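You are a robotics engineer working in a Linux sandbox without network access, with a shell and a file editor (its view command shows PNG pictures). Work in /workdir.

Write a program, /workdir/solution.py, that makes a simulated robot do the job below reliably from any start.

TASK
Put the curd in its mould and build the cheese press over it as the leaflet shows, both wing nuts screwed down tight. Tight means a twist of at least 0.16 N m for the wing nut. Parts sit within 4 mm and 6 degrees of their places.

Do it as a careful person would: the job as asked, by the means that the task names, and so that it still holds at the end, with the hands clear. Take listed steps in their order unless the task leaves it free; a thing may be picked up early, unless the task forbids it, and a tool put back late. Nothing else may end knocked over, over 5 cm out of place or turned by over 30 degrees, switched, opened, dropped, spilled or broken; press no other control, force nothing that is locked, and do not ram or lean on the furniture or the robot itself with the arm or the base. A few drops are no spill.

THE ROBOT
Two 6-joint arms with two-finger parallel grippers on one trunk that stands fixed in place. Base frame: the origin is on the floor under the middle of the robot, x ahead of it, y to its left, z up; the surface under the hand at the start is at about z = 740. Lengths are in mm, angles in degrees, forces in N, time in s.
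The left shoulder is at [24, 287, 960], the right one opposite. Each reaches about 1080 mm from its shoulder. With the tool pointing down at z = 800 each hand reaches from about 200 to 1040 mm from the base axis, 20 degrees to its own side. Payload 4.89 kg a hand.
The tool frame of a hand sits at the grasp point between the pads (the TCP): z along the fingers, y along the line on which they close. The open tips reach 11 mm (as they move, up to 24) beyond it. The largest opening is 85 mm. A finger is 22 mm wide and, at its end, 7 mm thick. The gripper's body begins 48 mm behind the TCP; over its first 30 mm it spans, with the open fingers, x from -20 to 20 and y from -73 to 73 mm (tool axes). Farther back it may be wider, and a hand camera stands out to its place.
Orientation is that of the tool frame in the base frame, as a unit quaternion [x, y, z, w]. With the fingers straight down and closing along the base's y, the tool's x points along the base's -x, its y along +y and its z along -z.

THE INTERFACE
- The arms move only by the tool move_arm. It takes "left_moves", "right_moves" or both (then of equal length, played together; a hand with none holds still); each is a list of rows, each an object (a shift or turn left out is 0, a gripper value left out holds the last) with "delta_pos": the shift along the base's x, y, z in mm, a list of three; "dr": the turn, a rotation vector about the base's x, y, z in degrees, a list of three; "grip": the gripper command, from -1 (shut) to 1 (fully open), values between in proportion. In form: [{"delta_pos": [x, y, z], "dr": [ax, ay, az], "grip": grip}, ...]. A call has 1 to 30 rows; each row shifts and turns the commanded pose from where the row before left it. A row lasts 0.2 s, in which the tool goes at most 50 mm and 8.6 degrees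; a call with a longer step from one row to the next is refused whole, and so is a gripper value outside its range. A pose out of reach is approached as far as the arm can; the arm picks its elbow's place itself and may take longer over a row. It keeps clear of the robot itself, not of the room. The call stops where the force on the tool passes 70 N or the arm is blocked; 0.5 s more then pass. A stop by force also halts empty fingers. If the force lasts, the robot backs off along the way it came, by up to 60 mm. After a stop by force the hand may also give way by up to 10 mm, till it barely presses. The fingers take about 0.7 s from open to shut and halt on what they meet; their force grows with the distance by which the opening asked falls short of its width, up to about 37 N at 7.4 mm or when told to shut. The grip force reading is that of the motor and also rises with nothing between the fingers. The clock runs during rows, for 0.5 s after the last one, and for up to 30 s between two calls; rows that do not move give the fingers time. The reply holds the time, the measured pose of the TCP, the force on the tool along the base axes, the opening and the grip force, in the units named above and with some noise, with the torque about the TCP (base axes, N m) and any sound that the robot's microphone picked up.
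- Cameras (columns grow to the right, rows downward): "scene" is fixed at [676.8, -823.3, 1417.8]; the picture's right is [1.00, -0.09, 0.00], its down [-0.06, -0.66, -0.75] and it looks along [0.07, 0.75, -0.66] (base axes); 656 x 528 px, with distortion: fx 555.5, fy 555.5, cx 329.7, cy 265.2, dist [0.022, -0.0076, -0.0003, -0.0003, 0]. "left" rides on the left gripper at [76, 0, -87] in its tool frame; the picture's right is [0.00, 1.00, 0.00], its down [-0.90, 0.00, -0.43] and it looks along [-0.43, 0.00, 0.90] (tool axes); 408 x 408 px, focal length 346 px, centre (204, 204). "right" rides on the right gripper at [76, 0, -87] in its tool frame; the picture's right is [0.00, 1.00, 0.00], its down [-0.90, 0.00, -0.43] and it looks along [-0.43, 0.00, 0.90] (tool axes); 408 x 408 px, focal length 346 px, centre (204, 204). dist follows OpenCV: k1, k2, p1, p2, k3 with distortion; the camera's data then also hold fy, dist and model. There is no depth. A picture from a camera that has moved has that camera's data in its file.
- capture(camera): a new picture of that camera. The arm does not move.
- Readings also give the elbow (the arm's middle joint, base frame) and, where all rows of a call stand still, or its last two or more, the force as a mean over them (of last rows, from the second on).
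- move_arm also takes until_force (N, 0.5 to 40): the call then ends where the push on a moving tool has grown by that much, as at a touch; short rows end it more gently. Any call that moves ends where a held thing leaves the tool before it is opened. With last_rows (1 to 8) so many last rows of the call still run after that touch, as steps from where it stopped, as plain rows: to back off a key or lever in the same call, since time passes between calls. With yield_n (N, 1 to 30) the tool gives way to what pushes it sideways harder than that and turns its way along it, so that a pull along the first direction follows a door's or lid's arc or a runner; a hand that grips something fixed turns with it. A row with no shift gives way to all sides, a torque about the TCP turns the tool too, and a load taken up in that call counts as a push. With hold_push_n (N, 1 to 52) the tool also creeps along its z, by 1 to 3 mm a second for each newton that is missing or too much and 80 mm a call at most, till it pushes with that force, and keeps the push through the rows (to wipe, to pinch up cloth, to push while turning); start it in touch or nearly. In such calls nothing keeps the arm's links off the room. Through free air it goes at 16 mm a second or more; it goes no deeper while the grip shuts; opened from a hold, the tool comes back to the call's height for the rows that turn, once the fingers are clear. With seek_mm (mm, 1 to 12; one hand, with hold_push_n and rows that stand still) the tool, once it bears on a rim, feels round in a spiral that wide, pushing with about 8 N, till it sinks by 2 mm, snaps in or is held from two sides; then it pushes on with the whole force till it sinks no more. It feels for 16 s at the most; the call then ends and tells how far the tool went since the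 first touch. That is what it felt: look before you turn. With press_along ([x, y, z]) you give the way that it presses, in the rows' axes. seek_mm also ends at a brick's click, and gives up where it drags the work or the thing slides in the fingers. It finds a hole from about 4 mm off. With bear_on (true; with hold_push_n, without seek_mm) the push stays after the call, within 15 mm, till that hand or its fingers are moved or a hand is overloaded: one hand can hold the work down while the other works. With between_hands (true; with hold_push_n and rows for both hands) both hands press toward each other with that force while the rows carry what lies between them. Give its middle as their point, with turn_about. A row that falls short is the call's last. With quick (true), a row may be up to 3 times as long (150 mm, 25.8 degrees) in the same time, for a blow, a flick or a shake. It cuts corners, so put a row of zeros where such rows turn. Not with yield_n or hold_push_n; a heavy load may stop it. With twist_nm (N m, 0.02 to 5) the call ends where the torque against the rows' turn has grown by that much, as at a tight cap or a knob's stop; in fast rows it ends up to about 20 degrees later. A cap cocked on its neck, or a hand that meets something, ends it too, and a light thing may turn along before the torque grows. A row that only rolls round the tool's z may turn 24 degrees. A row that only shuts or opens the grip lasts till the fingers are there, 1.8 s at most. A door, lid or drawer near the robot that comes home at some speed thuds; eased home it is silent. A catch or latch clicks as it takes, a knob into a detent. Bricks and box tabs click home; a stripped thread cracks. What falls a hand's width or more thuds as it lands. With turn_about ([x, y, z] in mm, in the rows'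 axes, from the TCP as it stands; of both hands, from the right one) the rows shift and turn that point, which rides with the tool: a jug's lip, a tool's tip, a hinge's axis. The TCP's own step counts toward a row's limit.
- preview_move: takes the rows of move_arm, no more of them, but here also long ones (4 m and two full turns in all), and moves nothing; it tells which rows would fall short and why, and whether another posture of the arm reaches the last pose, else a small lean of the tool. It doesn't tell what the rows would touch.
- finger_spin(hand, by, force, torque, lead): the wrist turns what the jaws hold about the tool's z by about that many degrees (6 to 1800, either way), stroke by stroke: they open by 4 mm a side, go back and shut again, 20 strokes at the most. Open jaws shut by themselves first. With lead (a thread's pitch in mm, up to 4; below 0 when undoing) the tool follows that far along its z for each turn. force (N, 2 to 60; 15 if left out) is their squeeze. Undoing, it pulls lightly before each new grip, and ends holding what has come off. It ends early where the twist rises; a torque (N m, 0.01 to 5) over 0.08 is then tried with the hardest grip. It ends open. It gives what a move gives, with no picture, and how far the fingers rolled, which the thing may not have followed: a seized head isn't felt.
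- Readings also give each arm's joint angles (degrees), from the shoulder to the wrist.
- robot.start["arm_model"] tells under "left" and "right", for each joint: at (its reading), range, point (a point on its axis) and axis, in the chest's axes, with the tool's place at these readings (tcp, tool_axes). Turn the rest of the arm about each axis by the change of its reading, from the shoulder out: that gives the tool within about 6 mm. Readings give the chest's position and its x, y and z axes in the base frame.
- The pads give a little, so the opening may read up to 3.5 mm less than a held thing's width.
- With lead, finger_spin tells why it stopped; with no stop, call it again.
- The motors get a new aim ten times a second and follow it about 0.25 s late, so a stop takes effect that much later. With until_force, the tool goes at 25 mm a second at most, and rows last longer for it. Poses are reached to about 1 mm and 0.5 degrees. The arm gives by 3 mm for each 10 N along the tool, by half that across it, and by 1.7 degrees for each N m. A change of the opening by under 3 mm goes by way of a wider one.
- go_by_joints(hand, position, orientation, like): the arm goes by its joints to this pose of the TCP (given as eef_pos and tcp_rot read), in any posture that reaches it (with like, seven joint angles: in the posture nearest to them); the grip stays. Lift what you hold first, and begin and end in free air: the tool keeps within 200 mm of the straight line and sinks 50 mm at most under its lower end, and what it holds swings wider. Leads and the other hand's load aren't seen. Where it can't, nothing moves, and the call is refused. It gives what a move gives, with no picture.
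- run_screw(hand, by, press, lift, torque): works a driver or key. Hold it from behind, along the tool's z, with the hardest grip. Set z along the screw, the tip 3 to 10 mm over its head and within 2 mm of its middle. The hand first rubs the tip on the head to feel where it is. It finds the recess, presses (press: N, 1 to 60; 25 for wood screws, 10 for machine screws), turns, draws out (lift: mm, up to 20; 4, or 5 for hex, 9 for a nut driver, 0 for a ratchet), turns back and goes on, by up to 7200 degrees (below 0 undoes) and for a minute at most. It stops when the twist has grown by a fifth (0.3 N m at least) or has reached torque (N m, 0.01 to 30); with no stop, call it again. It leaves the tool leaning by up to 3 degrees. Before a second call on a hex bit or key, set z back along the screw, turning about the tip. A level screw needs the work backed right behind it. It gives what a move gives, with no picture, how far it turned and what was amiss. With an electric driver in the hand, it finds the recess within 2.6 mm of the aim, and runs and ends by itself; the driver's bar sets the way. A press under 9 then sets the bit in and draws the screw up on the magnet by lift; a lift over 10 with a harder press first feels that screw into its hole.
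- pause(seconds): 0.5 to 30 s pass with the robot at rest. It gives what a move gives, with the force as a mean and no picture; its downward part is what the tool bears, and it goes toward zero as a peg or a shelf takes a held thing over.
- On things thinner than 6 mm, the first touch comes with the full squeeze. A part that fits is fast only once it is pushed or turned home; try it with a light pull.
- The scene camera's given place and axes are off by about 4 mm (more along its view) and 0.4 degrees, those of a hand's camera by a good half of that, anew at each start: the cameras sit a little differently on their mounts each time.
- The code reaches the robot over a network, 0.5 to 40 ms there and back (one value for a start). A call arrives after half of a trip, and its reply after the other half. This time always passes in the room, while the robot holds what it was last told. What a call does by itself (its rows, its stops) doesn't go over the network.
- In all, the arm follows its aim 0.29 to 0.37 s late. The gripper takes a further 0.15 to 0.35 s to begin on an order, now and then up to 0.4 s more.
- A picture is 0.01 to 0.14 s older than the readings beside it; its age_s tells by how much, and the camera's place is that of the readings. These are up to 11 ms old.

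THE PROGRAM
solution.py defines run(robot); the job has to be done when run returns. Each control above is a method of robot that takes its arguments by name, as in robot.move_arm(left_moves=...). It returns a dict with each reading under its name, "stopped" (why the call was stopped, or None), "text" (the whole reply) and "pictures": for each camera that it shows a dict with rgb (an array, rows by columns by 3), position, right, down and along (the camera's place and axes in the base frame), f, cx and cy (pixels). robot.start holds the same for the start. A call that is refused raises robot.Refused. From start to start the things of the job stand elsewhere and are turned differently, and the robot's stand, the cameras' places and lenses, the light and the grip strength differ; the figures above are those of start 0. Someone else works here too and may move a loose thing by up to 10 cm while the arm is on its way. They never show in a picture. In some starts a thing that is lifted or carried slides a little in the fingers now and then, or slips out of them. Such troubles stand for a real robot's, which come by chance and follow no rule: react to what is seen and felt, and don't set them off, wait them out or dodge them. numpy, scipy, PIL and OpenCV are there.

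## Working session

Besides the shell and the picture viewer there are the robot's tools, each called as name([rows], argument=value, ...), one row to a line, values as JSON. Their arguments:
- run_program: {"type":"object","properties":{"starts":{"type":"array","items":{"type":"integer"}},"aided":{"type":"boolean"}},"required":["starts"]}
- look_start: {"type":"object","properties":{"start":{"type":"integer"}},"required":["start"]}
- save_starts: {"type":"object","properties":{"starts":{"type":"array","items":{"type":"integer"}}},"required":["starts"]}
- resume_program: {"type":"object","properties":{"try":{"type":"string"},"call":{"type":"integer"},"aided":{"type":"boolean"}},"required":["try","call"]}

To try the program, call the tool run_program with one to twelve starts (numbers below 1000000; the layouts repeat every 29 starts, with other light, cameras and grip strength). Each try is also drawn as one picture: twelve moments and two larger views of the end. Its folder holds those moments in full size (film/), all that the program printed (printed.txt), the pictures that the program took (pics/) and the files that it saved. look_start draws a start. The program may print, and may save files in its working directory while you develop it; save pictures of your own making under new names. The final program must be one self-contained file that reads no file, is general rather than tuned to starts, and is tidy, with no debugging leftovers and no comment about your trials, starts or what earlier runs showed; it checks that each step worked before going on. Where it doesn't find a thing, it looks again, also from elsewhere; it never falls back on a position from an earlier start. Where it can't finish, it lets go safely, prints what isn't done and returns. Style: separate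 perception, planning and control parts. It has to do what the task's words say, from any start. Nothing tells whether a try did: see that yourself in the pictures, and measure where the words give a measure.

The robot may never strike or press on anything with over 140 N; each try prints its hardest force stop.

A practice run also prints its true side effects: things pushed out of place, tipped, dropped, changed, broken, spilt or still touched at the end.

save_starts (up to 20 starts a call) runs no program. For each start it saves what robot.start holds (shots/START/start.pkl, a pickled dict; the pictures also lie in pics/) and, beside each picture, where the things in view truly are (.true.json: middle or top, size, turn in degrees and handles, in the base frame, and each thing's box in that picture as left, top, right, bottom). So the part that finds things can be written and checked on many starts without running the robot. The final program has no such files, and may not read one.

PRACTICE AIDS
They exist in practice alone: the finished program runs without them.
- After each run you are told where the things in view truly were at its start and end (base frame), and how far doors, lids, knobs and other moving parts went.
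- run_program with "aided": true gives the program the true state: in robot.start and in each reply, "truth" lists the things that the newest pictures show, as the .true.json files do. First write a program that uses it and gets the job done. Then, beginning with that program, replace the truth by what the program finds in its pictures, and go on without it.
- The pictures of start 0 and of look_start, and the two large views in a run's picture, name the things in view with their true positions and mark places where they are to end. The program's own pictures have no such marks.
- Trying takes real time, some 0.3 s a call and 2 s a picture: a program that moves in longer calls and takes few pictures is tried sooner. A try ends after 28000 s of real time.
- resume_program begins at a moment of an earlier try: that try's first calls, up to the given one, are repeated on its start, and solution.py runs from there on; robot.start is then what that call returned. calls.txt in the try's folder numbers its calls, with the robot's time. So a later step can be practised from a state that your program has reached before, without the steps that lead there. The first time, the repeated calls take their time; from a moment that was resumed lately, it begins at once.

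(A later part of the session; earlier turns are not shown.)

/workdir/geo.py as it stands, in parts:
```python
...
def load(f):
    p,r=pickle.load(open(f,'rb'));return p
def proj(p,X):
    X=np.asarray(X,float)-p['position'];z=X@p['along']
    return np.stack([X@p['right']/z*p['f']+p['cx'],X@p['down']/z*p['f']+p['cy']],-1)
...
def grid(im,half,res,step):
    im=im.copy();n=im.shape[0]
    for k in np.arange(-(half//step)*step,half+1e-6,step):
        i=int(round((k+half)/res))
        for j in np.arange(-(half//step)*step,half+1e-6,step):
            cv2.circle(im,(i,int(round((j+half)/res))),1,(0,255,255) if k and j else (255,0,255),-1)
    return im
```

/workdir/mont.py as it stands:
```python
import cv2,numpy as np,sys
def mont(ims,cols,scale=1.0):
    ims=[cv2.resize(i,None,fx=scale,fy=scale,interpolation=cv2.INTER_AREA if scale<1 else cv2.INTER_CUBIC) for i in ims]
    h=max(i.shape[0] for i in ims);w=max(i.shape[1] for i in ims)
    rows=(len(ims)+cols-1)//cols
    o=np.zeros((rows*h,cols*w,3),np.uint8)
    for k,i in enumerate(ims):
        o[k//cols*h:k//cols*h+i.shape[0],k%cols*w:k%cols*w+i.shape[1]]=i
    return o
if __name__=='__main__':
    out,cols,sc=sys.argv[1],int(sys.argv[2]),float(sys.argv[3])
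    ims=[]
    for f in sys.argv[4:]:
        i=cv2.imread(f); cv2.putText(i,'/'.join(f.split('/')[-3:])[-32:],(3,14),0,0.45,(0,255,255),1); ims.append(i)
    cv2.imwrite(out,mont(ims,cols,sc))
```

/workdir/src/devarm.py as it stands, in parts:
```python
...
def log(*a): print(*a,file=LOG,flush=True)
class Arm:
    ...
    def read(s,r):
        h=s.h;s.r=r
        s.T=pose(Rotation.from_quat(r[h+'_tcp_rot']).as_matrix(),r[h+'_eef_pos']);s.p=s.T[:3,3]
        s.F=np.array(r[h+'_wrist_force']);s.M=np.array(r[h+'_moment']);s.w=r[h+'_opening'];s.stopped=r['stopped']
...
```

```bash
cd /workdir && python3 - <<'E'
import re,glob
for d in sorted(glob.glob('runs/014_start*'),key=lambda s:int(s.split('start')[1])):
    L=open(d+'/log.txt').read().split('\n');blocks=[];
    for l in L:
        if l and not l.startswith(' ') and l!='MOVED': blocks.append([l])
        elif l: blocks[-1].append(l)
    for b in blocks:
        rel=[list(map(float,re.search(r'rel=\[(.*?)\]',l).group(1).split())) for l in b if 'rel=' in l][1:]
        tl=[int(re.search(r'tilt=(\d+)',l).group(1)) for l in b if 'rel=' in l]
        import numpy as np
        if len(rel)<6 or np.ptp(np.array(rel),axis=0).max()>1.8 or max(tl)>1:
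            print(d);print('\n'.join(b))
E
```

```text
runs/014_start1
press bar
   bar4p      t=103.0 w=50.6 rel=[ 1.1  0.5 90.3] c=[688.0, -321.0, 748.0] yaw=-17.0 tilt=0 
   bar4a      t=107.4 w=32.2 rel=[ 0.1 -0.  19.3] c=[688.0, -321.0, 748.0] yaw=-17.0 tilt=0 
   bar4b      t=108.7 w=32.2 rel=[ 0.5  0.1 18.8] c=[688.0, -320.0, 778.0] yaw=-17.0 tilt=0 
   bar4c      t=110.7 w=32.2 rel=[ 0.8  0.1 19.1] c=[687.0, -321.0, 1021.0] yaw=-17.0 tilt=0 
   bar4d      t=112.1 w=32.2 rel=[-378.2  255.8  292. ] c=[976.0, -212.0, 748.0] yaw=100.0 tilt=0 
   bar4e      t=117.9 w=32.2 rel=[ 0.8 -0.  19.4] c=[687.0, -320.0, 1021.0] yaw=-17.0 tilt=0 
   bar4f      t=119.9 w=32.2 rel=[ 0.9  0.3 19.4] c=[687.0, -320.0, 773.0] yaw=-17.0 tilt=0 
runs/014_start1
thick washer
   sher5p     t=130.2 w=37.9 rel=[-1.  -0.5 92.2] c=[698.0, -136.0, 760.0] yaw=-73.0 tilt=0 
   sher5a     t=134.6 w=24.3 rel=[ 0.2  0.1 20.9] c=[698.0, -136.0, 761.0] yaw=-73.0 tilt=1 
   sher5b     t=135.8 w=24.3 rel=[-0.2  0.1 22.7] c=[698.0, -136.0, 789.0] yaw=-74.0 tilt=0 
   sher5c     t=137.7 w=24.3 rel=[ 48.4 -17.  281.1] c=[649.0, -152.0, 760.0] yaw=-73.0 tilt=0 
   sher5d     t=139.1 w=24.3 rel=[-88.   45.4 280.5] c=[649.0, -152.0, 760.0] yaw=-73.0 tilt=0 
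   sher5e     t=143.3 w=24.3 rel=[ 49.9 -16.2 280.2] c=[649.0, -152.0, 760.0] yaw=-73.0 tilt=0 
   sher5f     t=145.2 w=24.3 rel=[-0.5  0.5 22.7] c=[698.0, -135.0, 784.0] yaw=-74.0 tilt=0 
runs/014_start1
wing nut
   nut6p      t=155.4 w=34.2 rel=[-0.2 -1.8 85. ] c=[874.0, -159.0, 751.0] yaw=-147.0 tilt=0 
   nut6a      t=162.1 w=16.0 rel=[ 0.4  0.5 14.3] c=[874.0, -159.0, 751.0] yaw=-147.0 tilt=0 
   nut6b      t=163.3 w=16.0 rel=[ 0.9 -0.2 14.8] c=[874.0, -160.0, 781.0] yaw=-147.0 tilt=0 
   nut6c      t=165.3 w=16.0 rel=[201.7  94.2 279.7] c=[654.0, -191.0, 761.0] yaw=-150.0 tilt=0 
   nut6d      t=167.0 w=16.0 rel=[ 56.   53.2 278.4] c=[654.0, -191.0, 761.0] yaw=-150.0 tilt=0 
   nut6e      t=171.0 w=16.0 rel=[201.2  93.6 278.6] c=[654.0, -191.0, 761.0] yaw=-150.0 tilt=0 
   nut6f      t=173.1 w=16.0 rel=[ 0.7 -0.4 14.5] c=[875.0, -160.0, 777.0] yaw=-147.0 tilt=0 
runs/014_start2
press bar
   bar4p      t=101.3 w=49.7 rel=[-2.   0.6 89.2] c=[794.0, -176.0, 748.0] yaw=-91.0 tilt=0 
   bar4a      t=109.8 w=0.1 rel=[-29.3   1.3  31.6] c=[794.0, -148.0, 748.0] yaw=-91.0 tilt=0 
   bar4b      t=111.0 w=0.1 rel=[-29.4   1.1  35.7] c=[794.0, -148.0, 748.0] yaw=-91.0 tilt=0 
   bar4c      t=113.1 w=0.1 rel=[-29.8  -1.3 291.6] c=[794.0, -148.0, 748.0] yaw=-91.0 tilt=0 
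   bar4d      t=114.6 w=0.1 rel=[ -79.  -143.4  291.5] c=[794.0, -148.0, 748.0] yaw=-91.0 tilt=0 
   bar4e      t=118.7 w=0.1 rel=[-2.900e+01  2.000e-01  2.933e+02] c=[794.0, -148.0, 748.0] yaw=-91.0 tilt=0 
   bar4f      t=120.8 w=0.1 rel=[-26.7   0.3  43.8] c=[794.0, -148.0, 748.0] yaw=-91.0 tilt=0 
runs/014_start2
press spring
   ring5p     t=133.0 w=36.3 rel=[-0.2  1.2 91.4] c=[872.0, -220.0, 754.0] yaw=135.0 tilt=0 
   ring5a     t=141.1 w=17.9 rel=[ 0.4  0.4 22.1] c=[872.0, -220.0, 754.0] yaw=135.0 tilt=0 
   ring5b     t=142.4 w=17.9 rel=[ 0.6  0.4 22.3] c=[871.0, -221.0, 785.0] yaw=135.0 tilt=0 
   ring5c     t=144.3 w=17.9 rel=[-48.9  81.2 285.8] c=[919.0, -141.0, 754.0] yaw=0.0 tilt=0 
   ring5d     t=145.8 w=17.9 rel=[-193.9  116.9  283. ] c=[919.0, -141.0, 754.0] yaw=0.0 tilt=0 
   ring5e     t=150.0 w=17.9 rel=[-46.7  80.3 284.2] c=[919.0, -141.0, 754.0] yaw=0.0 tilt=0 
   ring5f     t=151.9 w=17.9 rel=[ 0.9  0.1 22.5] c=[872.0, -217.0, 779.0] yaw=135.0 tilt=0 
runs/014_start2
thick washer
   sher6p     t=162.3 w=38.2 rel=[ 0.5 -0.9 90.6] c=[657.0, -161.0, 760.0] yaw=-108.0 tilt=0 
   sher6a     t=167.7 w=24.5 rel=[ 0.4  0.5 18.6] c=[657.0, -161.0, 761.0] yaw=-108.0 tilt=1 
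   sher6b     t=169.0 w=24.5 rel=[ 1.   0.3 18.8] c=[656.0, -160.0, 791.0] yaw=-108.0 tilt=1 
   sher6c     t=170.9 w=24.5 rel=[-52.6 -14.8 279.5] c=[706.0, -177.0, 760.0] yaw=-108.0 tilt=0 
   sher6d     t=172.4 w=24.5 rel=[-185.2   44.8  279.4] c=[706.0, -177.0, 760.0] yaw=-108.0 tilt=0 
   sher6e     t=176.6 w=24.5 rel=[-49.4 -15.1 280.2] c=[706.0, -177.0, 760.0] yaw=-108.0 tilt=0 
   sher6f     t=178.5 w=24.5 rel=[ 0.9 -0.3 19.3] c=[656.0, -162.0, 786.0] yaw=-108.0 tilt=1 
runs/014_start2
wing nut
   nut7p      t=190.0 w=34.5 rel=[-2.7 -1.  84.4] c=[819.0, -273.0, 751.0] yaw=-73.0 tilt=0 
   nut7a      t=195.7 w=16.1 rel=[-0.2  0.  13.6] c=[818.0, -273.0, 751.0] yaw=-73.0 tilt=0 
   nut7b      t=197.0 w=16.1 rel=[-1.1  0.3 13.5] c=[819.0, -274.0, 780.0] yaw=-73.0 tilt=0 
   nut7c      t=199.1 w=16.1 rel=[123.2 182.4 286.2] c=[954.0, -101.0, 751.0] yaw=-167.0 tilt=0 
   nut7d      t=200.6 w=16.1 rel=[106.9 329.5 287.5] c=[954.0, -101.0, 751.0] yaw=-167.0 tilt=0 
   nut7e      t=204.8 w=16.1 rel=[123.6 182.5 287.6] c=[954.0, -101.0, 751.0] yaw=-167.0 tilt=0 
   nut7f      t=206.9 w=16.1 rel=[-0.4  0.6 13.2] c=[820.0, -273.0, 776.0] yaw=-73.0 tilt=0 
runs/014_start4
press bar
   bar4p      t=94.1 w=50.2 rel=[ 1.4 -0.1 89.4] c=[775.0, -212.0, 748.0] yaw=-115.0 tilt=0 
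   bar4a      t=102.1 w=32.0 rel=[ 0.4 -0.1 18. ] c=[775.0, -212.0, 748.0] yaw=-115.0 tilt=0 
   bar4b      t=103.4 w=32.0 rel=[ 0.1  0.1 17.8] c=[774.0, -211.0, 779.0] yaw=-115.0 tilt=0 
   bar4c      t=105.5 w=32.0 rel=[146.3 -98.4 290.8] c=[804.0, -387.0, 748.0] yaw=161.0 tilt=0 
   bar4d      t=106.9 w=32.0 rel=[  48.1 -211.9  292.3] c=[804.0, -387.0, 748.0] yaw=161.0 tilt=0 
   bar4e      t=111.0 w=32.0 rel=[146.4 -98.2 291.3] c=[804.0, -387.0, 748.0] yaw=161.0 tilt=0 
   bar4f      t=113.1 w=32.0 rel=[-0.  -0.4 18.4] c=[776.0, -213.0, 774.0] yaw=-115.0 tilt=0 
runs/014_start4
thick washer
   sher5p     t=124.3 w=38.0 rel=[-0.9  0.7 92.1] c=[569.0, -199.0, 760.0] yaw=-101.0 tilt=0 
   sher5a     t=132.0 w=24.4 rel=[-1.   0.3 20.7] c=[569.0, -199.0, 761.0] yaw=-101.0 tilt=1 
   sher5b     t=133.3 w=24.4 rel=[-0.4 -0.3 21.6] c=[569.0, -199.0, 790.0] yaw=-101.0 tilt=1 
   sher5c     t=135.2 w=24.4 rel=[-50.7 -11.3 279.4] c=[620.0, -209.0, 760.0] yaw=-101.0 tilt=0 
   sher5d     t=136.7 w=24.4 rel=[-189.8   47.5  280.1] c=[620.0, -209.0, 760.0] yaw=-101.0 tilt=0 
   sher5e     t=140.8 w=24.4 rel=[-53.5 -11.9 280.2] c=[620.0, -209.0, 760.0] yaw=-101.0 tilt=0 
   sher5f     t=142.7 w=24.4 rel=[-0.7  0.1 20.7] c=[568.0, -200.0, 787.0] yaw=-101.0 tilt=1 
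runs/014_start4
wing nut
   nut6p      t=153.9 w=34.3 rel=[-1.6 -1.1 86.8] c=[900.0, -304.0, 751.0] yaw=-154.0 tilt=0 
   nut6a      t=161.8 w=16.0 rel=[-1.4  0.2 15. ] c=[900.0, -303.0, 751.0] yaw=-154.0 tilt=0 
   nut6b      t=163.0 w=16.0 rel=[-0.6  0.6 14.6] c=[899.0, -303.0, 781.0] yaw=-154.0 tilt=0 
   nut6c      t=165.1 w=16.0 rel=[123.8 104.1 273.1] c=[743.0, -264.0, 767.0] yaw=-48.0 tilt=0 
   nut6d      t=167.5 w=16.0 rel=[-16.8  57.1 271. ] c=[743.0, -264.0, 767.0] yaw=-48.0 tilt=0 
   nut6e      t=172.5 w=16.0 rel=[123.1 103.1 273. ] c=[743.0, -264.0, 767.0] yaw=-48.0 tilt=0 
   nut6f      t=175.5 w=16.0 rel=[-1.4 -0.3 15. ] c=[901.0, -303.0, 777.0] yaw=-154.0 tilt=0 
runs/014_start5
follower disc
   disc4p     t=103.4 w=34.1 rel=[-0.2 -2.4 91.2] c=[613.0, 132.0, 756.0] yaw=-10.0 tilt=0 
   disc4a     t=108.8 w=13.3 rel=[-1.1 -0.3 22. ] c=[613.0, 132.0, 757.0] yaw=-10.0 tilt=0 
   disc4b     t=110.2 w=13.3 rel=[-1.   0.1 27.4] c=[613.0, 132.0, 782.0] yaw=-11.0 tilt=0 
   disc4c     t=112.1 w=13.3 rel=[-0.9 -0.1 27.4] c=[612.0, 131.0, 1008.0] yaw=-11.0 tilt=0 
   disc4d     t=113.7 w=13.3 rel=[-0.2  0.3 26.5] c=[482.0, 199.0, 1010.0] yaw=-11.0 tilt=0 
   disc4e     t=117.9 w=13.3 rel=[-0.7  0.2 27.6] c=[613.0, 131.0, 1009.0] yaw=-11.0 tilt=0 
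   disc4f     t=119.9 w=13.3 rel=[-1.2  0.3 26.6] c=[611.0, 132.0, 776.0] yaw=-11.0 tilt=0 
runs/014_start5
press bar
   bar5p      t=134.8 w=50.2 rel=[-1.8 -3.2 90.2] c=[770.0, -275.0, 748.0] yaw=-84.0 tilt=0 
   bar5a      t=143.8 w=31.7 rel=[-1.2 -0.1 18.8] c=[772.0, -275.0, 748.0] yaw=-84.0 tilt=0 
   bar5b      t=145.1 w=31.7 rel=[-1.5 -0.3 18.3] c=[771.0, -275.0, 778.0] yaw=-84.0 tilt=0 
   bar5c      t=147.3 w=31.7 rel=[-118.8   76.4  293.8] c=[858.0, -384.0, 748.0] yaw=-84.0 tilt=0 
   bar5d      t=148.8 w=31.7 rel=[-102.8  224.5  293.2] c=[858.0, -384.0, 748.0] yaw=-84.0 tilt=0 
   bar5e      t=153.1 w=31.7 rel=[-117.7   74.5  290.9] c=[858.0, -384.0, 748.0] yaw=-84.0 tilt=0 
   bar5f      t=155.2 w=31.7 rel=[-1.7  0.  19.3] c=[770.0, -275.0, 773.0] yaw=-84.0 tilt=0 
runs/014_start5
thick washer
   sher7p     t=197.4 w=38.1 rel=[ 3.4 -2.6 95.9] c=[649.0, -270.0, 760.0] yaw=-90.0 tilt=0 
   sher7a     t=205.5 w=24.7 rel=[ 0.8  0.3 19.8] c=[649.0, -268.0, 761.0] yaw=-90.0 tilt=0 
   sher7b     t=206.8 w=24.7 rel=[ 1.1  0.3 20.5] c=[649.0, -267.0, 790.0] yaw=-90.0 tilt=0 
   sher7c     t=208.8 w=24.3 rel=[-50.8  -2.2 280.3] c=[701.0, -270.0, 760.0] yaw=-90.0 tilt=0 
   sher7d     t=210.3 w=24.3 rel=[-195.3   37.1  281.1] c=[701.0, -270.0, 760.0] yaw=-90.0 tilt=0 
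   sher7e     t=214.6 w=24.3 rel=[-49.   -2.8 279. ] c=[701.0, -270.0, 760.0] yaw=-90.0 tilt=0 
   sher7f     t=216.5 w=24.3 rel=[ 1.   0.4 19.9] c=[651.0, -269.0, 784.0] yaw=-77.0 tilt=1 
runs/014_start6
press bar
   bar4p      t=97.2 w=50.6 rel=[ 0.6 -3.2 87.1] c=[763.0, -507.0, 748.0] yaw=32.0 tilt=0 
   bar4a      t=105.0 w=32.1 rel=[-1.  -0.  18.8] c=[764.0, -507.0, 748.0] yaw=32.0 tilt=0 
   bar4b      t=106.3 w=32.1 rel=[-0.6 -0.2 18.2] c=[764.0, -507.0, 778.0] yaw=32.0 tilt=0 
   bar4c      t=108.4 w=32.1 rel=[-197.5   93.7  292.7] c=[880.0, -323.0, 748.0] yaw=124.0 tilt=0 
   bar4d      t=110.0 w=32.1 rel=[-314.7   -0.   290.8] c=[880.0, -323.0, 748.0] yaw=124.0 tilt=0 
   bar4e      t=115.8 w=32.1 rel=[-196.7   95.2  293.4] c=[880.0, -323.0, 748.0] yaw=124.0 tilt=0 
   bar4f      t=117.9 w=32.1 rel=[-0.6  0.4 19. ] c=[764.0, -506.0, 773.0] yaw=32.0 tilt=0 
runs/014_start6
press spring
   ring5p     t=129.1 w=36.1 rel=[-0.4 -1.4 93. ] c=[646.0, -242.0, 754.0] yaw=-14.0 tilt=0 
   ring5a     t=136.9 w=17.0 rel=[ 0.8  0.4 22.4] c=[646.0, -242.0, 754.0] yaw=-14.0 tilt=0 
   ring5b     t=138.2 w=17.0 rel=[ 1.   0.3 22.3] c=[645.0, -241.0, 783.0] yaw=-14.0 tilt=0 
   ring5c     t=140.1 w=17.0 rel=[ 0.8  0.3 22.3] c=[645.0, -241.0, 1018.0] yaw=-14.0 tilt=0 
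   ring5d     t=141.7 w=17.0 rel=[-174.5  317.1  286.7] c=[676.0, 32.0, 754.0] yaw=85.0 tilt=0 
   ring5e     t=145.8 w=17.0 rel=[ 1.7 -0.3 21.7] c=[643.0, -241.0, 1020.0] yaw=-14.0 tilt=0 
   ring5f     t=147.7 w=17.0 rel=[ 1.4  0.6 22.1] c=[644.0, -242.0, 781.0] yaw=-14.0 tilt=0 
runs/014_start6
thick washer
   sher6p     t=157.9 w=38.5 rel=[-2.   6.5 88.7] c=[701.0, -307.0, 760.0] yaw=-88.0 tilt=0 
   sher6a     t=165.5 w=24.8 rel=[ 0.6 -0.1 19.1] c=[701.0, -307.0, 761.0] yaw=-88.0 tilt=1 
   sher6b     t=166.8 w=24.8 rel=[ 0.9  0.3 19.3] c=[699.0, -306.0, 791.0] yaw=-88.0 tilt=1 
   sher6c     t=168.7 w=24.8 rel=[-52.9   1.  278.8] c=[753.0, -305.0, 760.0] yaw=-88.0 tilt=0 
   sher6d     t=170.2 w=24.8 rel=[-199.2   25.9  277.5] c=[753.0, -305.0, 760.0] yaw=-88.0 tilt=0 
   sher6e     t=174.4 w=24.8 rel=[-54.1   2.2 276.8] c=[753.0, -305.0, 760.0] yaw=-88.0 tilt=0 
   sher6f     t=176.3 w=24.8 rel=[ 0.6  0.3 19.5] c=[700.0, -306.0, 785.0] yaw=-88.0 tilt=1 
runs/014_start7
press bar
   bar5p      t=133.2 w=50.1 rel=[ 1.3 -1.  88.3] c=[785.0, -270.0, 748.0] yaw=-90.0 tilt=0 
   bar5a      t=141.6 w=32.1 rel=[-1.  -0.1 18.4] c=[785.0, -270.0, 748.0] yaw=-90.0 tilt=0 
   bar5b      t=142.9 w=32.1 rel=[-0.7 -0.1 18.7] c=[785.0, -270.0, 777.0] yaw=-90.0 tilt=0 
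   bar5c      t=145.1 w=32.1 rel=[-18.7 117.4 292.6] c=[903.0, -289.0, 748.0] yaw=-133.0 tilt=0 
   bar5d      t=146.7 w=32.1 rel=[ 11.8 263.8 293.8] c=[903.0, -289.0, 748.0] yaw=-133.0 tilt=0 
   bar5e      t=150.9 w=32.1 rel=[-19.5 118.6 292.5] c=[903.0, -289.0, 748.0] yaw=-133.0 tilt=0 
   bar5f      t=153.1 w=32.1 rel=[-1.1  0.4 18.6] c=[783.0, -268.0, 774.0] yaw=-90.0 tilt=0 
runs/014_start7
press spring
   ring6p     t=165.4 w=36.3 rel=[ 2.4 -3.2 94.8] c=[584.0, -147.0, 754.0] yaw=-170.0 tilt=0 
   ring6a     t=173.5 w=17.7 rel=[-1.  -0.3 22.4] c=[584.0, -147.0, 754.0] yaw=-169.0 tilt=0 
   ring6b     t=174.8 w=17.7 rel=[-0.9  0.3 22.8] c=[584.0, -147.0, 783.0] yaw=-169.0 tilt=0 
   ring6c     t=176.8 w=17.7 rel=[-46.  182.7 287.8] c=[629.0, 38.0, 754.0] yaw=-52.0 tilt=0 
   ring6d     t=178.3 w=17.7 rel=[-178.9  247.6  285.6] c=[629.0, 38.0, 754.0] yaw=-52.0 tilt=0 
   ring6e     t=182.6 w=17.7 rel=[-45.8 179.1 287.9] c=[629.0, 38.0, 754.0] yaw=-52.0 tilt=0 
   ring6f     t=184.6 w=17.7 rel=[-1.2 -0.2 22.3] c=[586.0, -150.0, 778.0] yaw=-169.0 tilt=0 
runs/014_start7
thick washer
   sher7p     t=195.7 w=37.4 rel=[ 2.7 -0.4 92. ] c=[660.0, -307.0, 760.0] yaw=-98.0 tilt=0 
   sher7a     t=204.1 w=24.7 rel=[ 0.2  0.2 19. ] c=[660.0, -307.0, 761.0] yaw=-99.0 tilt=1 
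   sher7b     t=205.5 w=24.7 rel=[ 0.   0.  19.2] c=[661.0, -306.0, 790.0] yaw=-99.0 tilt=1 
   sher7c     t=207.4 w=24.7 rel=[-51.4  -7.5 279.2] c=[711.0, -315.0, 760.0] yaw=-98.0 tilt=0 
   sher7d     t=209.0 w=24.7 rel=[-195.5   19.3  279.7] c=[711.0, -315.0, 760.0] yaw=-98.0 tilt=0 
   sher7e     t=213.2 w=24.7 rel=[-49.4  -6.8 279.6] c=[711.0, -315.0, 760.0] yaw=-98.0 tilt=0 
   sher7f     t=215.2 w=24.7 rel=[ 0.7  0.3 19.1] c=[660.0, -305.0, 785.0] yaw=-99.0 tilt=1 
runs/014_start8
press bar
   bar4p      t=101.4 w=50.3 rel=[ 1.8  2.7 89.9] c=[765.0, -272.0, 748.0] yaw=-101.0 tilt=0 
   bar4a      t=109.9 w=32.2 rel=[ 0.8  0.2 18.5] c=[766.0, -272.0, 748.0] yaw=-101.0 tilt=0 
   bar4b      t=111.2 w=32.2 rel=[ 0.5 -0.3 18.4] c=[766.0, -274.0, 778.0] yaw=-101.0 tilt=0 
   bar4c      t=113.2 w=0.0 rel=[ 22.7   9.5 245.7] c=[753.0, -295.0, 748.0] yaw=-110.0 tilt=0 
   bar4d      t=114.7 w=0.0 rel=[ -32.7 -129.5  249.8] c=[753.0, -295.0, 748.0] yaw=-110.0 tilt=0 
   bar4e      t=118.8 w=0.0 rel=[ 24.8   6.3 249.8] c=[753.0, -295.0, 748.0] yaw=-110.0 tilt=0 
   bar4f      t=120.7 w=0.0 rel=[24.6  3.3 45.4] c=[753.0, -295.0, 748.0] yaw=-110.0 tilt=0 
runs/014_start8
press spring
   ring5p     t=132.3 w=36.3 rel=[-0.1 -0.4 95.7] c=[533.0, -183.0, 754.0] yaw=-89.0 tilt=0 
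   ring5a     t=139.1 w=17.9 rel=[-0.2  0.6 24. ] c=[533.0, -184.0, 754.0] yaw=-89.0 tilt=0 
   ring5b     t=140.3 w=17.9 rel=[-0.5 -0.4 24. ] c=[533.0, -185.0, 783.0] yaw=-89.0 tilt=0 
   ring5c     t=142.2 w=17.7 rel=[-0.1 -0.2 23.6] c=[534.0, -184.0, 1016.0] yaw=-78.0 tilt=0 
   ring5d     t=143.7 w=17.1 rel=[-414.2  104.9  292.1] c=[814.0, -148.0, 748.0] yaw=99.0 tilt=90 
   ring5e     t=147.8 w=17.1 rel=[-0.6 -0.1 24.4] c=[531.0, -180.0, 1015.0] yaw=-71.0 tilt=0 
   ring5f     t=149.7 w=17.1 rel=[-0.8  0.1 23.9] c=[531.0, -186.0, 778.0] yaw=-71.0 tilt=0 
runs/014_start8
thick washer
   sher6p     t=159.9 w=38.0 rel=[ 1.3 -1.  92.7] c=[599.0, -131.0, 760.0] yaw=-84.0 tilt=0 
   sher6a     t=166.1 w=24.8 rel=[ 0.1  0.6 19.8] c=[599.0, -132.0, 761.0] yaw=-83.0 tilt=1 
   sher6b     t=167.4 w=24.8 rel=[-0.1  0.2 20. ] c=[600.0, -131.0, 790.0] yaw=-83.0 tilt=1 
   sher6c     t=169.3 w=24.8 rel=[-52.1   5.8 278. ] c=[651.0, -126.0, 760.0] yaw=-84.0 tilt=0 
   sher6d     t=170.8 w=24.8 rel=[-183.5   77.4  280.7] c=[651.0, -126.0, 760.0] yaw=-84.0 tilt=0 
   sher6e     t=174.9 w=24.8 rel=[-51.    5.8 280.3] c=[651.0, -126.0, 760.0] yaw=-84.0 tilt=0 
   sher6f     t=176.8 w=24.8 rel=[-0.6  0.3 19.8] c=[600.0, -130.0, 788.0] yaw=-83.0 tilt=1 
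runs/014_start9
press bar
   bar3p      t=71.5 w=50.2 rel=[ 1.1  0.3 88.7] c=[775.0, -206.0, 748.0] yaw=-97.0 tilt=0 
   bar3a      t=80.1 w=32.1 rel=[ 0.  -0.  17.4] c=[775.0, -206.0, 748.0] yaw=-97.0 tilt=0 
   bar3b      t=81.4 w=32.1 rel=[-0.3  0.  17.1] c=[775.0, -207.0, 779.0] yaw=-97.0 tilt=0 
   bar3c      t=83.5 w=32.1 rel=[-100.6  -57.6  290.6] c=[845.0, -115.0, 748.0] yaw=-91.0 tilt=0 
   bar3d      t=85.0 w=32.1 rel=[-158.2 -194.7  293.3] c=[845.0, -115.0, 748.0] yaw=-91.0 tilt=0 
   bar3e      t=89.1 w=32.1 rel=[-99.8 -59.9 293.8] c=[845.0, -115.0, 748.0] yaw=-91.0 tilt=0 
   bar3f      t=91.2 w=32.1 rel=[-0.1  0.1 17.6] c=[774.0, -206.0, 774.0] yaw=-97.0 tilt=0 
runs/014_start9
thick washer
   sher4p     t=102.8 w=37.8 rel=[-0.5 -2.5 90.8] c=[632.0, -152.0, 760.0] yaw=-98.0 tilt=0 
   sher4a     t=107.9 w=25.0 rel=[-0.7  0.1 19.9] c=[632.0, -152.0, 761.0] yaw=-98.0 tilt=1 
   sher4b     t=109.2 w=25.0 rel=[-0.7 -0.2 20.4] c=[632.0, -153.0, 790.0] yaw=-98.0 tilt=1 
   sher4c     t=111.1 w=25.0 rel=[-54.3  -4.2 280.8] c=[684.0, -159.0, 760.0] yaw=-98.0 tilt=0 
   sher4d     t=112.6 w=25.0 rel=[-188.    58.8  280.9] c=[684.0, -159.0, 760.0] yaw=-98.0 tilt=0 
   sher4e     t=116.7 w=25.0 rel=[-51.5  -8.5 280.4] c=[684.0, -159.0, 760.0] yaw=-98.0 tilt=0 
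   sher4f     t=118.6 w=25.0 rel=[-0.7  0.5 23.4] c=[633.0, -152.0, 784.0] yaw=-98.0 tilt=1 
runs/014_start10
press bar
   bar2p      t=43.9 w=50.4 rel=[-0.5  0.6 89.6] c=[837.0, -207.0, 748.0] yaw=-90.0 tilt=0 
   bar2a      t=51.1 w=32.0 rel=[-0.   0.3 18.3] c=[838.0, -207.0, 748.0] yaw=-90.0 tilt=0 
   bar2b      t=52.3 w=32.0 rel=[-0.1 -0.3 18.2] c=[837.0, -207.0, 778.0] yaw=-90.0 tilt=0 
   bar2c      t=54.4 w=32.0 rel=[ 95.2  79.7 291.8] c=[916.0, -110.0, 748.0] yaw=-74.0 tilt=0 
   bar2d      t=55.9 w=32.0 rel=[135.4 224.1 290.7] c=[916.0, -110.0, 748.0] yaw=-74.0 tilt=0 
   bar2e      t=60.0 w=32.0 rel=[ 96.2  80.4 290.3] c=[916.0, -110.0, 748.0] yaw=-74.0 tilt=0 
   bar2f      t=62.1 w=32.0 rel=[-0.  -0.1 18.3] c=[837.0, -208.0, 773.0] yaw=-90.0 tilt=0 
runs/014_start10
thick washer
   sher3p     t=73.6 w=38.1 rel=[ 0.9  0.9 91.6] c=[680.0, -198.0, 760.0] yaw=-103.0 tilt=0 
   sher3a     t=81.5 w=24.5 rel=[ 0.7  0.3 20.2] c=[680.0, -198.0, 761.0] yaw=-104.0 tilt=1 
   sher3b     t=82.8 w=24.5 rel=[ 1.  -0.2 21. ] c=[680.0, -198.0, 790.0] yaw=-104.0 tilt=1 
   sher3c     t=84.7 w=24.5 rel=[-52.2 -10.4 279.3] c=[731.0, -209.0, 760.0] yaw=-103.0 tilt=0 
   sher3d     t=86.1 w=24.5 rel=[-192.5   41.5  278.8] c=[731.0, -209.0, 760.0] yaw=-103.0 tilt=0 
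   sher3e     t=90.2 w=24.5 rel=[-52.5 -12.1 279.4] c=[731.0, -209.0, 760.0] yaw=-103.0 tilt=0 
   sher3f     t=92.1 w=24.5 rel=[ 0.7 -0.2 21.1] c=[679.0, -199.0, 787.0] yaw=-104.0 tilt=1 
runs/014_start12
blue pusher
   sher2p     t=33.7 w=66.5 rel=[ 2.1 -2.3 92.1] c=[599.0, 369.0, 758.0] yaw=-16.0 tilt=0 
   sher2a     t=42.2 w=44.6 rel=[ 0.2 -0.7 33.6] c=[599.0, 368.0, 758.0] yaw=-15.0 tilt=0 
   sher2b     t=43.5 w=44.6 rel=[ 0.1  0.  33.6] c=[598.0, 369.0, 785.0] yaw=-15.0 tilt=1 
   sher2c     t=45.4 w=44.6 rel=[-0.1  0.2 33.1] c=[596.0, 370.0, 1005.0] yaw=-15.0 tilt=2 
   sher2d     t=47.2 w=0.1 rel=[-247.6 -157.6  994.3] c=[694.0, 212.0, 47.0] yaw=74.0 tilt=105 
   sher2e     t=51.5 w=0.1 rel=[-444.9 -305.5 1025.7] c=[1040.0, 49.0, 18.0] yaw=110.0 tilt=0 
   sher2f     t=53.4 w=0.1 rel=[-441.4 -318.7  787. ] c=[1040.0, 49.0, 18.0] yaw=110.0 tilt=0 
runs/014_start12
press bar
   bar4p      t=94.2 w=50.0 rel=[-0.  -0.5 88. ] c=[647.0, -354.0, 748.0] yaw=-5.0 tilt=0 
   bar4a      t=100.1 w=32.2 rel=[ 1.8 -0.4 18.2] c=[647.0, -353.0, 748.0] yaw=-5.0 tilt=0 
   bar4b      t=101.3 w=32.2 rel=[ 1.7  0.2 17.7] c=[646.0, -352.0, 778.0] yaw=-5.0 tilt=0 
   bar4c      t=103.4 w=32.2 rel=[ 1.7 -0.3 18.2] c=[648.0, -351.0, 1022.0] yaw=-5.0 tilt=0 
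   bar4d      t=104.9 w=32.2 rel=[-426.5   92.7  291.4] c=[932.0, -314.0, 748.0] yaw=-105.0 tilt=0 
   bar4e      t=109.1 w=32.2 rel=[ 1.5 -0.1 17.7] c=[646.0, -352.0, 1022.0] yaw=-5.0 tilt=0 
   bar4f      t=111.2 w=32.2 rel=[ 1.8 -0.1 17.9] c=[647.0, -352.0, 775.0] yaw=-5.0 tilt=0 
runs/014_start12
press spring
   ring5p     t=122.2 w=35.9 rel=[ 0.7 -0.7 93.6] c=[844.0, -165.0, 754.0] yaw=-158.0 tilt=0 
   ring5a     t=129.8 w=16.4 rel=[-0.2 -0.2 22.5] c=[844.0, -164.0, 754.0] yaw=-157.0 tilt=0 
   ring5b     t=131.1 w=16.4 rel=[-0.5 -0.3 22.1] c=[845.0, -165.0, 784.0] yaw=-157.0 tilt=0 
   ring5c     t=133.0 w=16.4 rel=[ -7.  205.9 284.1] c=[851.0, 43.0, 754.0] yaw=126.0 tilt=0 
   ring5d     t=134.6 w=16.4 rel=[-148.   251.6  285.9] c=[851.0, 43.0, 754.0] yaw=126.0 tilt=0 
   ring5e     t=138.7 w=16.4 rel=[ -7.3 205.  286.6] c=[851.0, 43.0, 754.0] yaw=126.0 tilt=0 
   ring5f     t=140.6 w=16.4 rel=[-0.5 -0.1 22.6] c=[845.0, -164.0, 780.0] yaw=-157.0 tilt=0 
runs/014_start12
thick washer
   sher6p     t=151.5 w=37.9 rel=[ 3.1 -0.1 89.3] c=[644.0, -201.0, 760.0] yaw=-100.0 tilt=0 
   sher6a     t=159.3 w=24.4 rel=[ 0.3  0.1 18.8] c=[644.0, -200.0, 761.0] yaw=-100.0 tilt=1 
   sher6b     t=160.5 w=24.4 rel=[ 0.4 -0.1 18.8] c=[644.0, -200.0, 791.0] yaw=-100.0 tilt=1 
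   sher6c     t=162.4 w=24.4 rel=[-50.7  -7.9 279.5] c=[695.0, -209.0, 760.0] yaw=-100.0 tilt=0 
   sher6d     t=163.9 w=24.4 rel=[-189.7   45.9  277.3] c=[695.0, -209.0, 760.0] yaw=-100.0 tilt=0 
   sher6e     t=168.0 w=24.4 rel=[-50.1  -8.2 278. ] c=[695.0, -209.0, 760.0] yaw=-100.0 tilt=0 
   sher6f     t=169.9 w=24.4 rel=[ 0.6  0.1 19.6] c=[646.0, -200.0, 785.0] yaw=-100.0 tilt=1 
runs/014_start12
wing nut
   nut7p      t=180.8 w=34.4 rel=[ 0.5 -1.5 85.2] c=[798.0, -201.0, 751.0] yaw=127.0 tilt=0 
   nut7a      t=188.5 w=16.2 rel=[ 0.2 -0.3 13.9] c=[799.0, -200.0, 751.0] yaw=127.0 tilt=0 
   nut7b      t=189.8 w=16.2 rel=[-0.2  0.6 13.7] c=[799.0, -200.0, 781.0] yaw=127.0 tilt=0 
   nut7c      t=191.9 w=16.2 rel=[  77.3 -202.   289. ] c=[591.0, -261.0, 751.0] yaw=12.0 tilt=0 
   nut7d      t=193.5 w=16.2 rel=[ 23.3 -60.7 288.8] c=[591.0, -261.0, 751.0] yaw=12.0 tilt=0 
   nut7e      t=197.6 w=16.2 rel=[  77.5 -200.3  288.2] c=[591.0, -261.0, 751.0] yaw=12.0 tilt=0 
   nut7f      t=199.7 w=16.2 rel=[-0.2 -0.2 14.3] c=[799.0, -201.0, 776.0] yaw=127.0 tilt=1 
runs/014_start13
blue pusher
   sher2p     t=41.7 w=66.2 rel=[ 0.6 -0.7 92.8] c=[720.0, 517.0, 758.0] yaw=15.0 tilt=0 
   sher2a     t=47.1 w=0.0 rel=[60.8 61.2 22.4] c=[659.0, 578.0, 758.0] yaw=13.0 tilt=0 
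   sher2b     t=48.4 w=0.0 rel=[60.3 61.7 51.6] c=[659.0, 578.0, 758.0] yaw=13.0 tilt=0 
   sher2c     t=50.2 w=0.0 rel=[ 61.8  60.1 281. ] c=[659.0, 578.0, 758.0] yaw=13.0 tilt=0 
   sher2d     t=51.7 w=0.0 rel=[-84.8  82.1 281.1] c=[659.0, 578.0, 758.0] yaw=13.0 tilt=0 
   sher2e     t=55.8 w=0.0 rel=[ 61.9  61.3 282.1] c=[659.0, 578.0, 758.0] yaw=13.0 tilt=0 
   sher2f     t=57.6 w=0.0 rel=[61.5 61.8 47.1] c=[659.0, 578.0, 758.0] yaw=13.0 tilt=0 
runs/014_start13
thick washer
   sher4p     t=98.3 w=38.4 rel=[-3.2 -2.1 89.8] c=[747.0, -206.0, 760.0] yaw=-97.0 tilt=0 
   sher4a     t=104.7 w=24.9 rel=[ 0.2  0.3 20.1] c=[747.0, -205.0, 761.0] yaw=-97.0 tilt=1 
   sher4b     t=105.9 w=24.9 rel=[-0.7 -0.2 20.1] c=[748.0, -207.0, 791.0] yaw=-97.0 tilt=1 
   sher4c     t=107.8 w=24.9 rel=[-52.1  -4.8 278.6] c=[799.0, -212.0, 760.0] yaw=-97.0 tilt=0 
   sher4d     t=109.4 w=24.9 rel=[-193.5   38.8  281.9] c=[799.0, -212.0, 760.0] yaw=-97.0 tilt=0 
   sher4e     t=113.5 w=24.9 rel=[-51.9  -8.1 281. ] c=[799.0, -212.0, 760.0] yaw=-97.0 tilt=0 
   sher4f     t=115.3 w=24.9 rel=[ 0.  -0.1 20.9] c=[746.0, -205.0, 787.0] yaw=-97.0 tilt=1 
runs/014_start14
press spring
   ring3p     t=71.2 w=35.6 rel=[ 3.7  0.3 90.8] c=[727.0, -262.0, 754.0] yaw=5.0 tilt=0 
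   ring3a     t=75.6 w=18.0 rel=[-0.2  0.3 23.3] c=[727.0, -262.0, 754.0] yaw=5.0 tilt=0 
   ring3b     t=76.8 w=18.0 rel=[-0.4  0.4 23.3] c=[727.0, -262.0, 783.0] yaw=5.0 tilt=0 
   ring3c     t=78.7 w=18.0 rel=[-147.9   24.2  282.9] c=[875.0, -240.0, 754.0] yaw=-173.0 tilt=0 
   ring3d     t=80.3 w=18.0 rel=[-294.    58.3  283.7] c=[875.0, -240.0, 754.0] yaw=-173.0 tilt=0 
   ring3e     t=86.0 w=18.0 rel=[-150.1   23.2  283.2] c=[875.0, -240.0, 754.0] yaw=-173.0 tilt=0 
   ring3f     t=87.9 w=18.0 rel=[ 0.   0.3 23.1] c=[726.0, -263.0, 777.0] yaw=5.0 tilt=0 
runs/014_start14
thick washer
   sher4p     t=97.8 w=38.0 rel=[ 4.7  3.5 88.7] c=[730.0, -93.0, 760.0] yaw=-93.0 tilt=0 
   sher4a     t=105.6 w=24.6 rel=[ 0.2  0.4 18.7] c=[730.0, -93.0, 761.0] yaw=-93.0 tilt=1 
   sher4b     t=106.8 w=24.6 rel=[ 0.6 -0.3 19.1] c=[730.0, -94.0, 791.0] yaw=-93.0 tilt=1 
   sher4c     t=108.7 w=24.6 rel=[-54.2  -6.1 280.7] c=[782.0, -96.0, 760.0] yaw=-93.0 tilt=0 
   sher4d     t=110.1 w=24.6 rel=[-187.9   60.5  280.5] c=[782.0, -96.0, 760.0] yaw=-93.0 tilt=0 
   sher4e     t=114.2 w=24.6 rel=[-50.9  -2.  279.3] c=[782.0, -96.0, 760.0] yaw=-93.0 tilt=0 
   sher4f     t=116.0 w=24.6 rel=[ 0.4 -0.4 19.5] c=[730.0, -91.0, 786.0] yaw=-93.0 tilt=1 
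```

```bash
cd /workdir && grep -n -i -E "leav|left the|slip|thud" runs/014_start*/calls.txt | cut -c1-300 | head; sed -n 1,5p runs/014_start12/calls.txt | cut -c1-300; sed -n 30,42p runs/014_start12/calls.txt | cut -c1-200; python3 mont.py tmp/m.png 5 0.7 runs/014_start12/sher2[pabcd].png runs/014_start8/bar4[pabc].png runs/014_start8/film/*11*.png; ls runs/014_start8/film
```

```text
1 1.3 s move_arm
2 3.7 s move_arm
3 4.8 s move_arm
4 6.2 s move_arm
5 8.5 s move_arm
30 36.6 s move_arm
31 37.5 s move_arm
32 38.3 s move_arm
33 39.1 s move_arm
34 40.2 s move_arm
35 42.2 s move_arm
36 42.3 s capture
37 43.5 s move_arm
38 43.5 s capture
39 45.4 s move_arm
40 45.4 s capture
41 47.2 s move_arm
42 47.3 s capture
00_0s.png
01_17s.png
02_29s.png
03_47s.png
04_60s.png
05_77s.png
06_88s.png
07_107s.png
08_121s.png
09_144s.png
10_160s.png
11_182s.png
```

```bash
cd /workdir && python3 - <<'E'
import pickle
for f in ['runs/014_start12/sher2c','runs/014_start12/sher2d','runs/014_start8/bar4b','runs/014_start8/bar4c']:
    p,r=pickle.load(open(f+'.pkl','rb'));h='left' if 'sher' in f else 'right'
    print(f,r[h+'_eef_pos'],r[h+'_grasp_force'],r[h+'_opening'],r['stopped'],[k for k in r if not k.startswith(('left','right'))])
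E
```

```text
Traceback (most recent call last):
  File "<stdin>", line 4, in <module>
KeyError: 'left_eef_pos'
```

View /workdir/tmp/m.png

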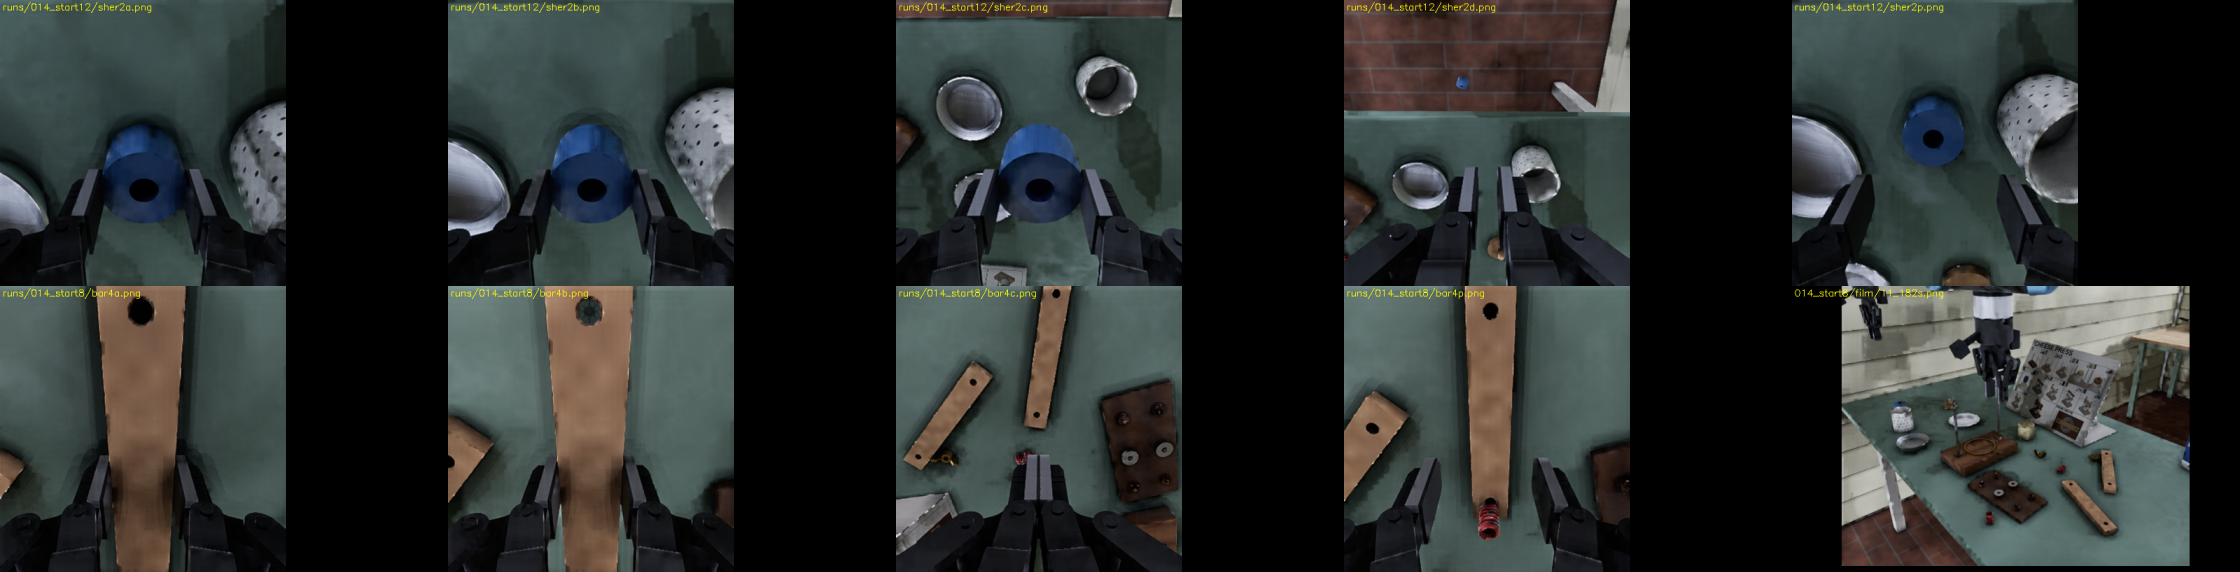

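```bash
cd /workdir
python3 - <<'E'
import json,cv2,numpy as np
from geo import *
from mont import mont
ims=[]
for d,k in (('011_start16',1),('011_start19',1)):
    t=json.load(open(f'runs/{d}/cl{k}.json'));print(t)
    for j in (0,1):
        p=load(f'runs/{d}/cl{k}_{j}.pkl')
        a=np.radians(t['yaw']);u=np.array([np.cos(a),np.sin(a),0]);v=np.array([-np.sin(a),np.cos(a),0])
        g=np.arange(-25,25.01,0.125);V,U=np.meshgrid(g,g,indexing='ij')
        P=np.array(t['centre'])*[1,1,0]+U[...,None]*u+V[...,None]*v+[0,0,749.5]
        uv=proj(p,P).astype(np.float32);im=cv2.remap(p['rgb'][:,:,::-1],uv[...,0],uv[...,1],cv2.INTER_CUBIC)
        ims.append(grid((255*(im/255.)**(1/1.8)).astype(np.uint8),25,0.125,5))
cv2.imwrite('tmp/m.png',mont(ims,4))
E
```

```text
{'name': 'wing nut', 'centre': [632.0, -303.0, 748.0], 'size': [42.0, 16.0, 22.0], 'yaw': -166.0, 'tilt': 90, 'foot_top_z': [734.0, 761.0]}
{'name': 'wing nut', 'centre': [723.0, -160.0, 748.0], 'size': [42.0, 16.0, 22.0], 'yaw': -175.0, 'tilt': 90, 'foot_top_z': [734.0, 761.0]}
```

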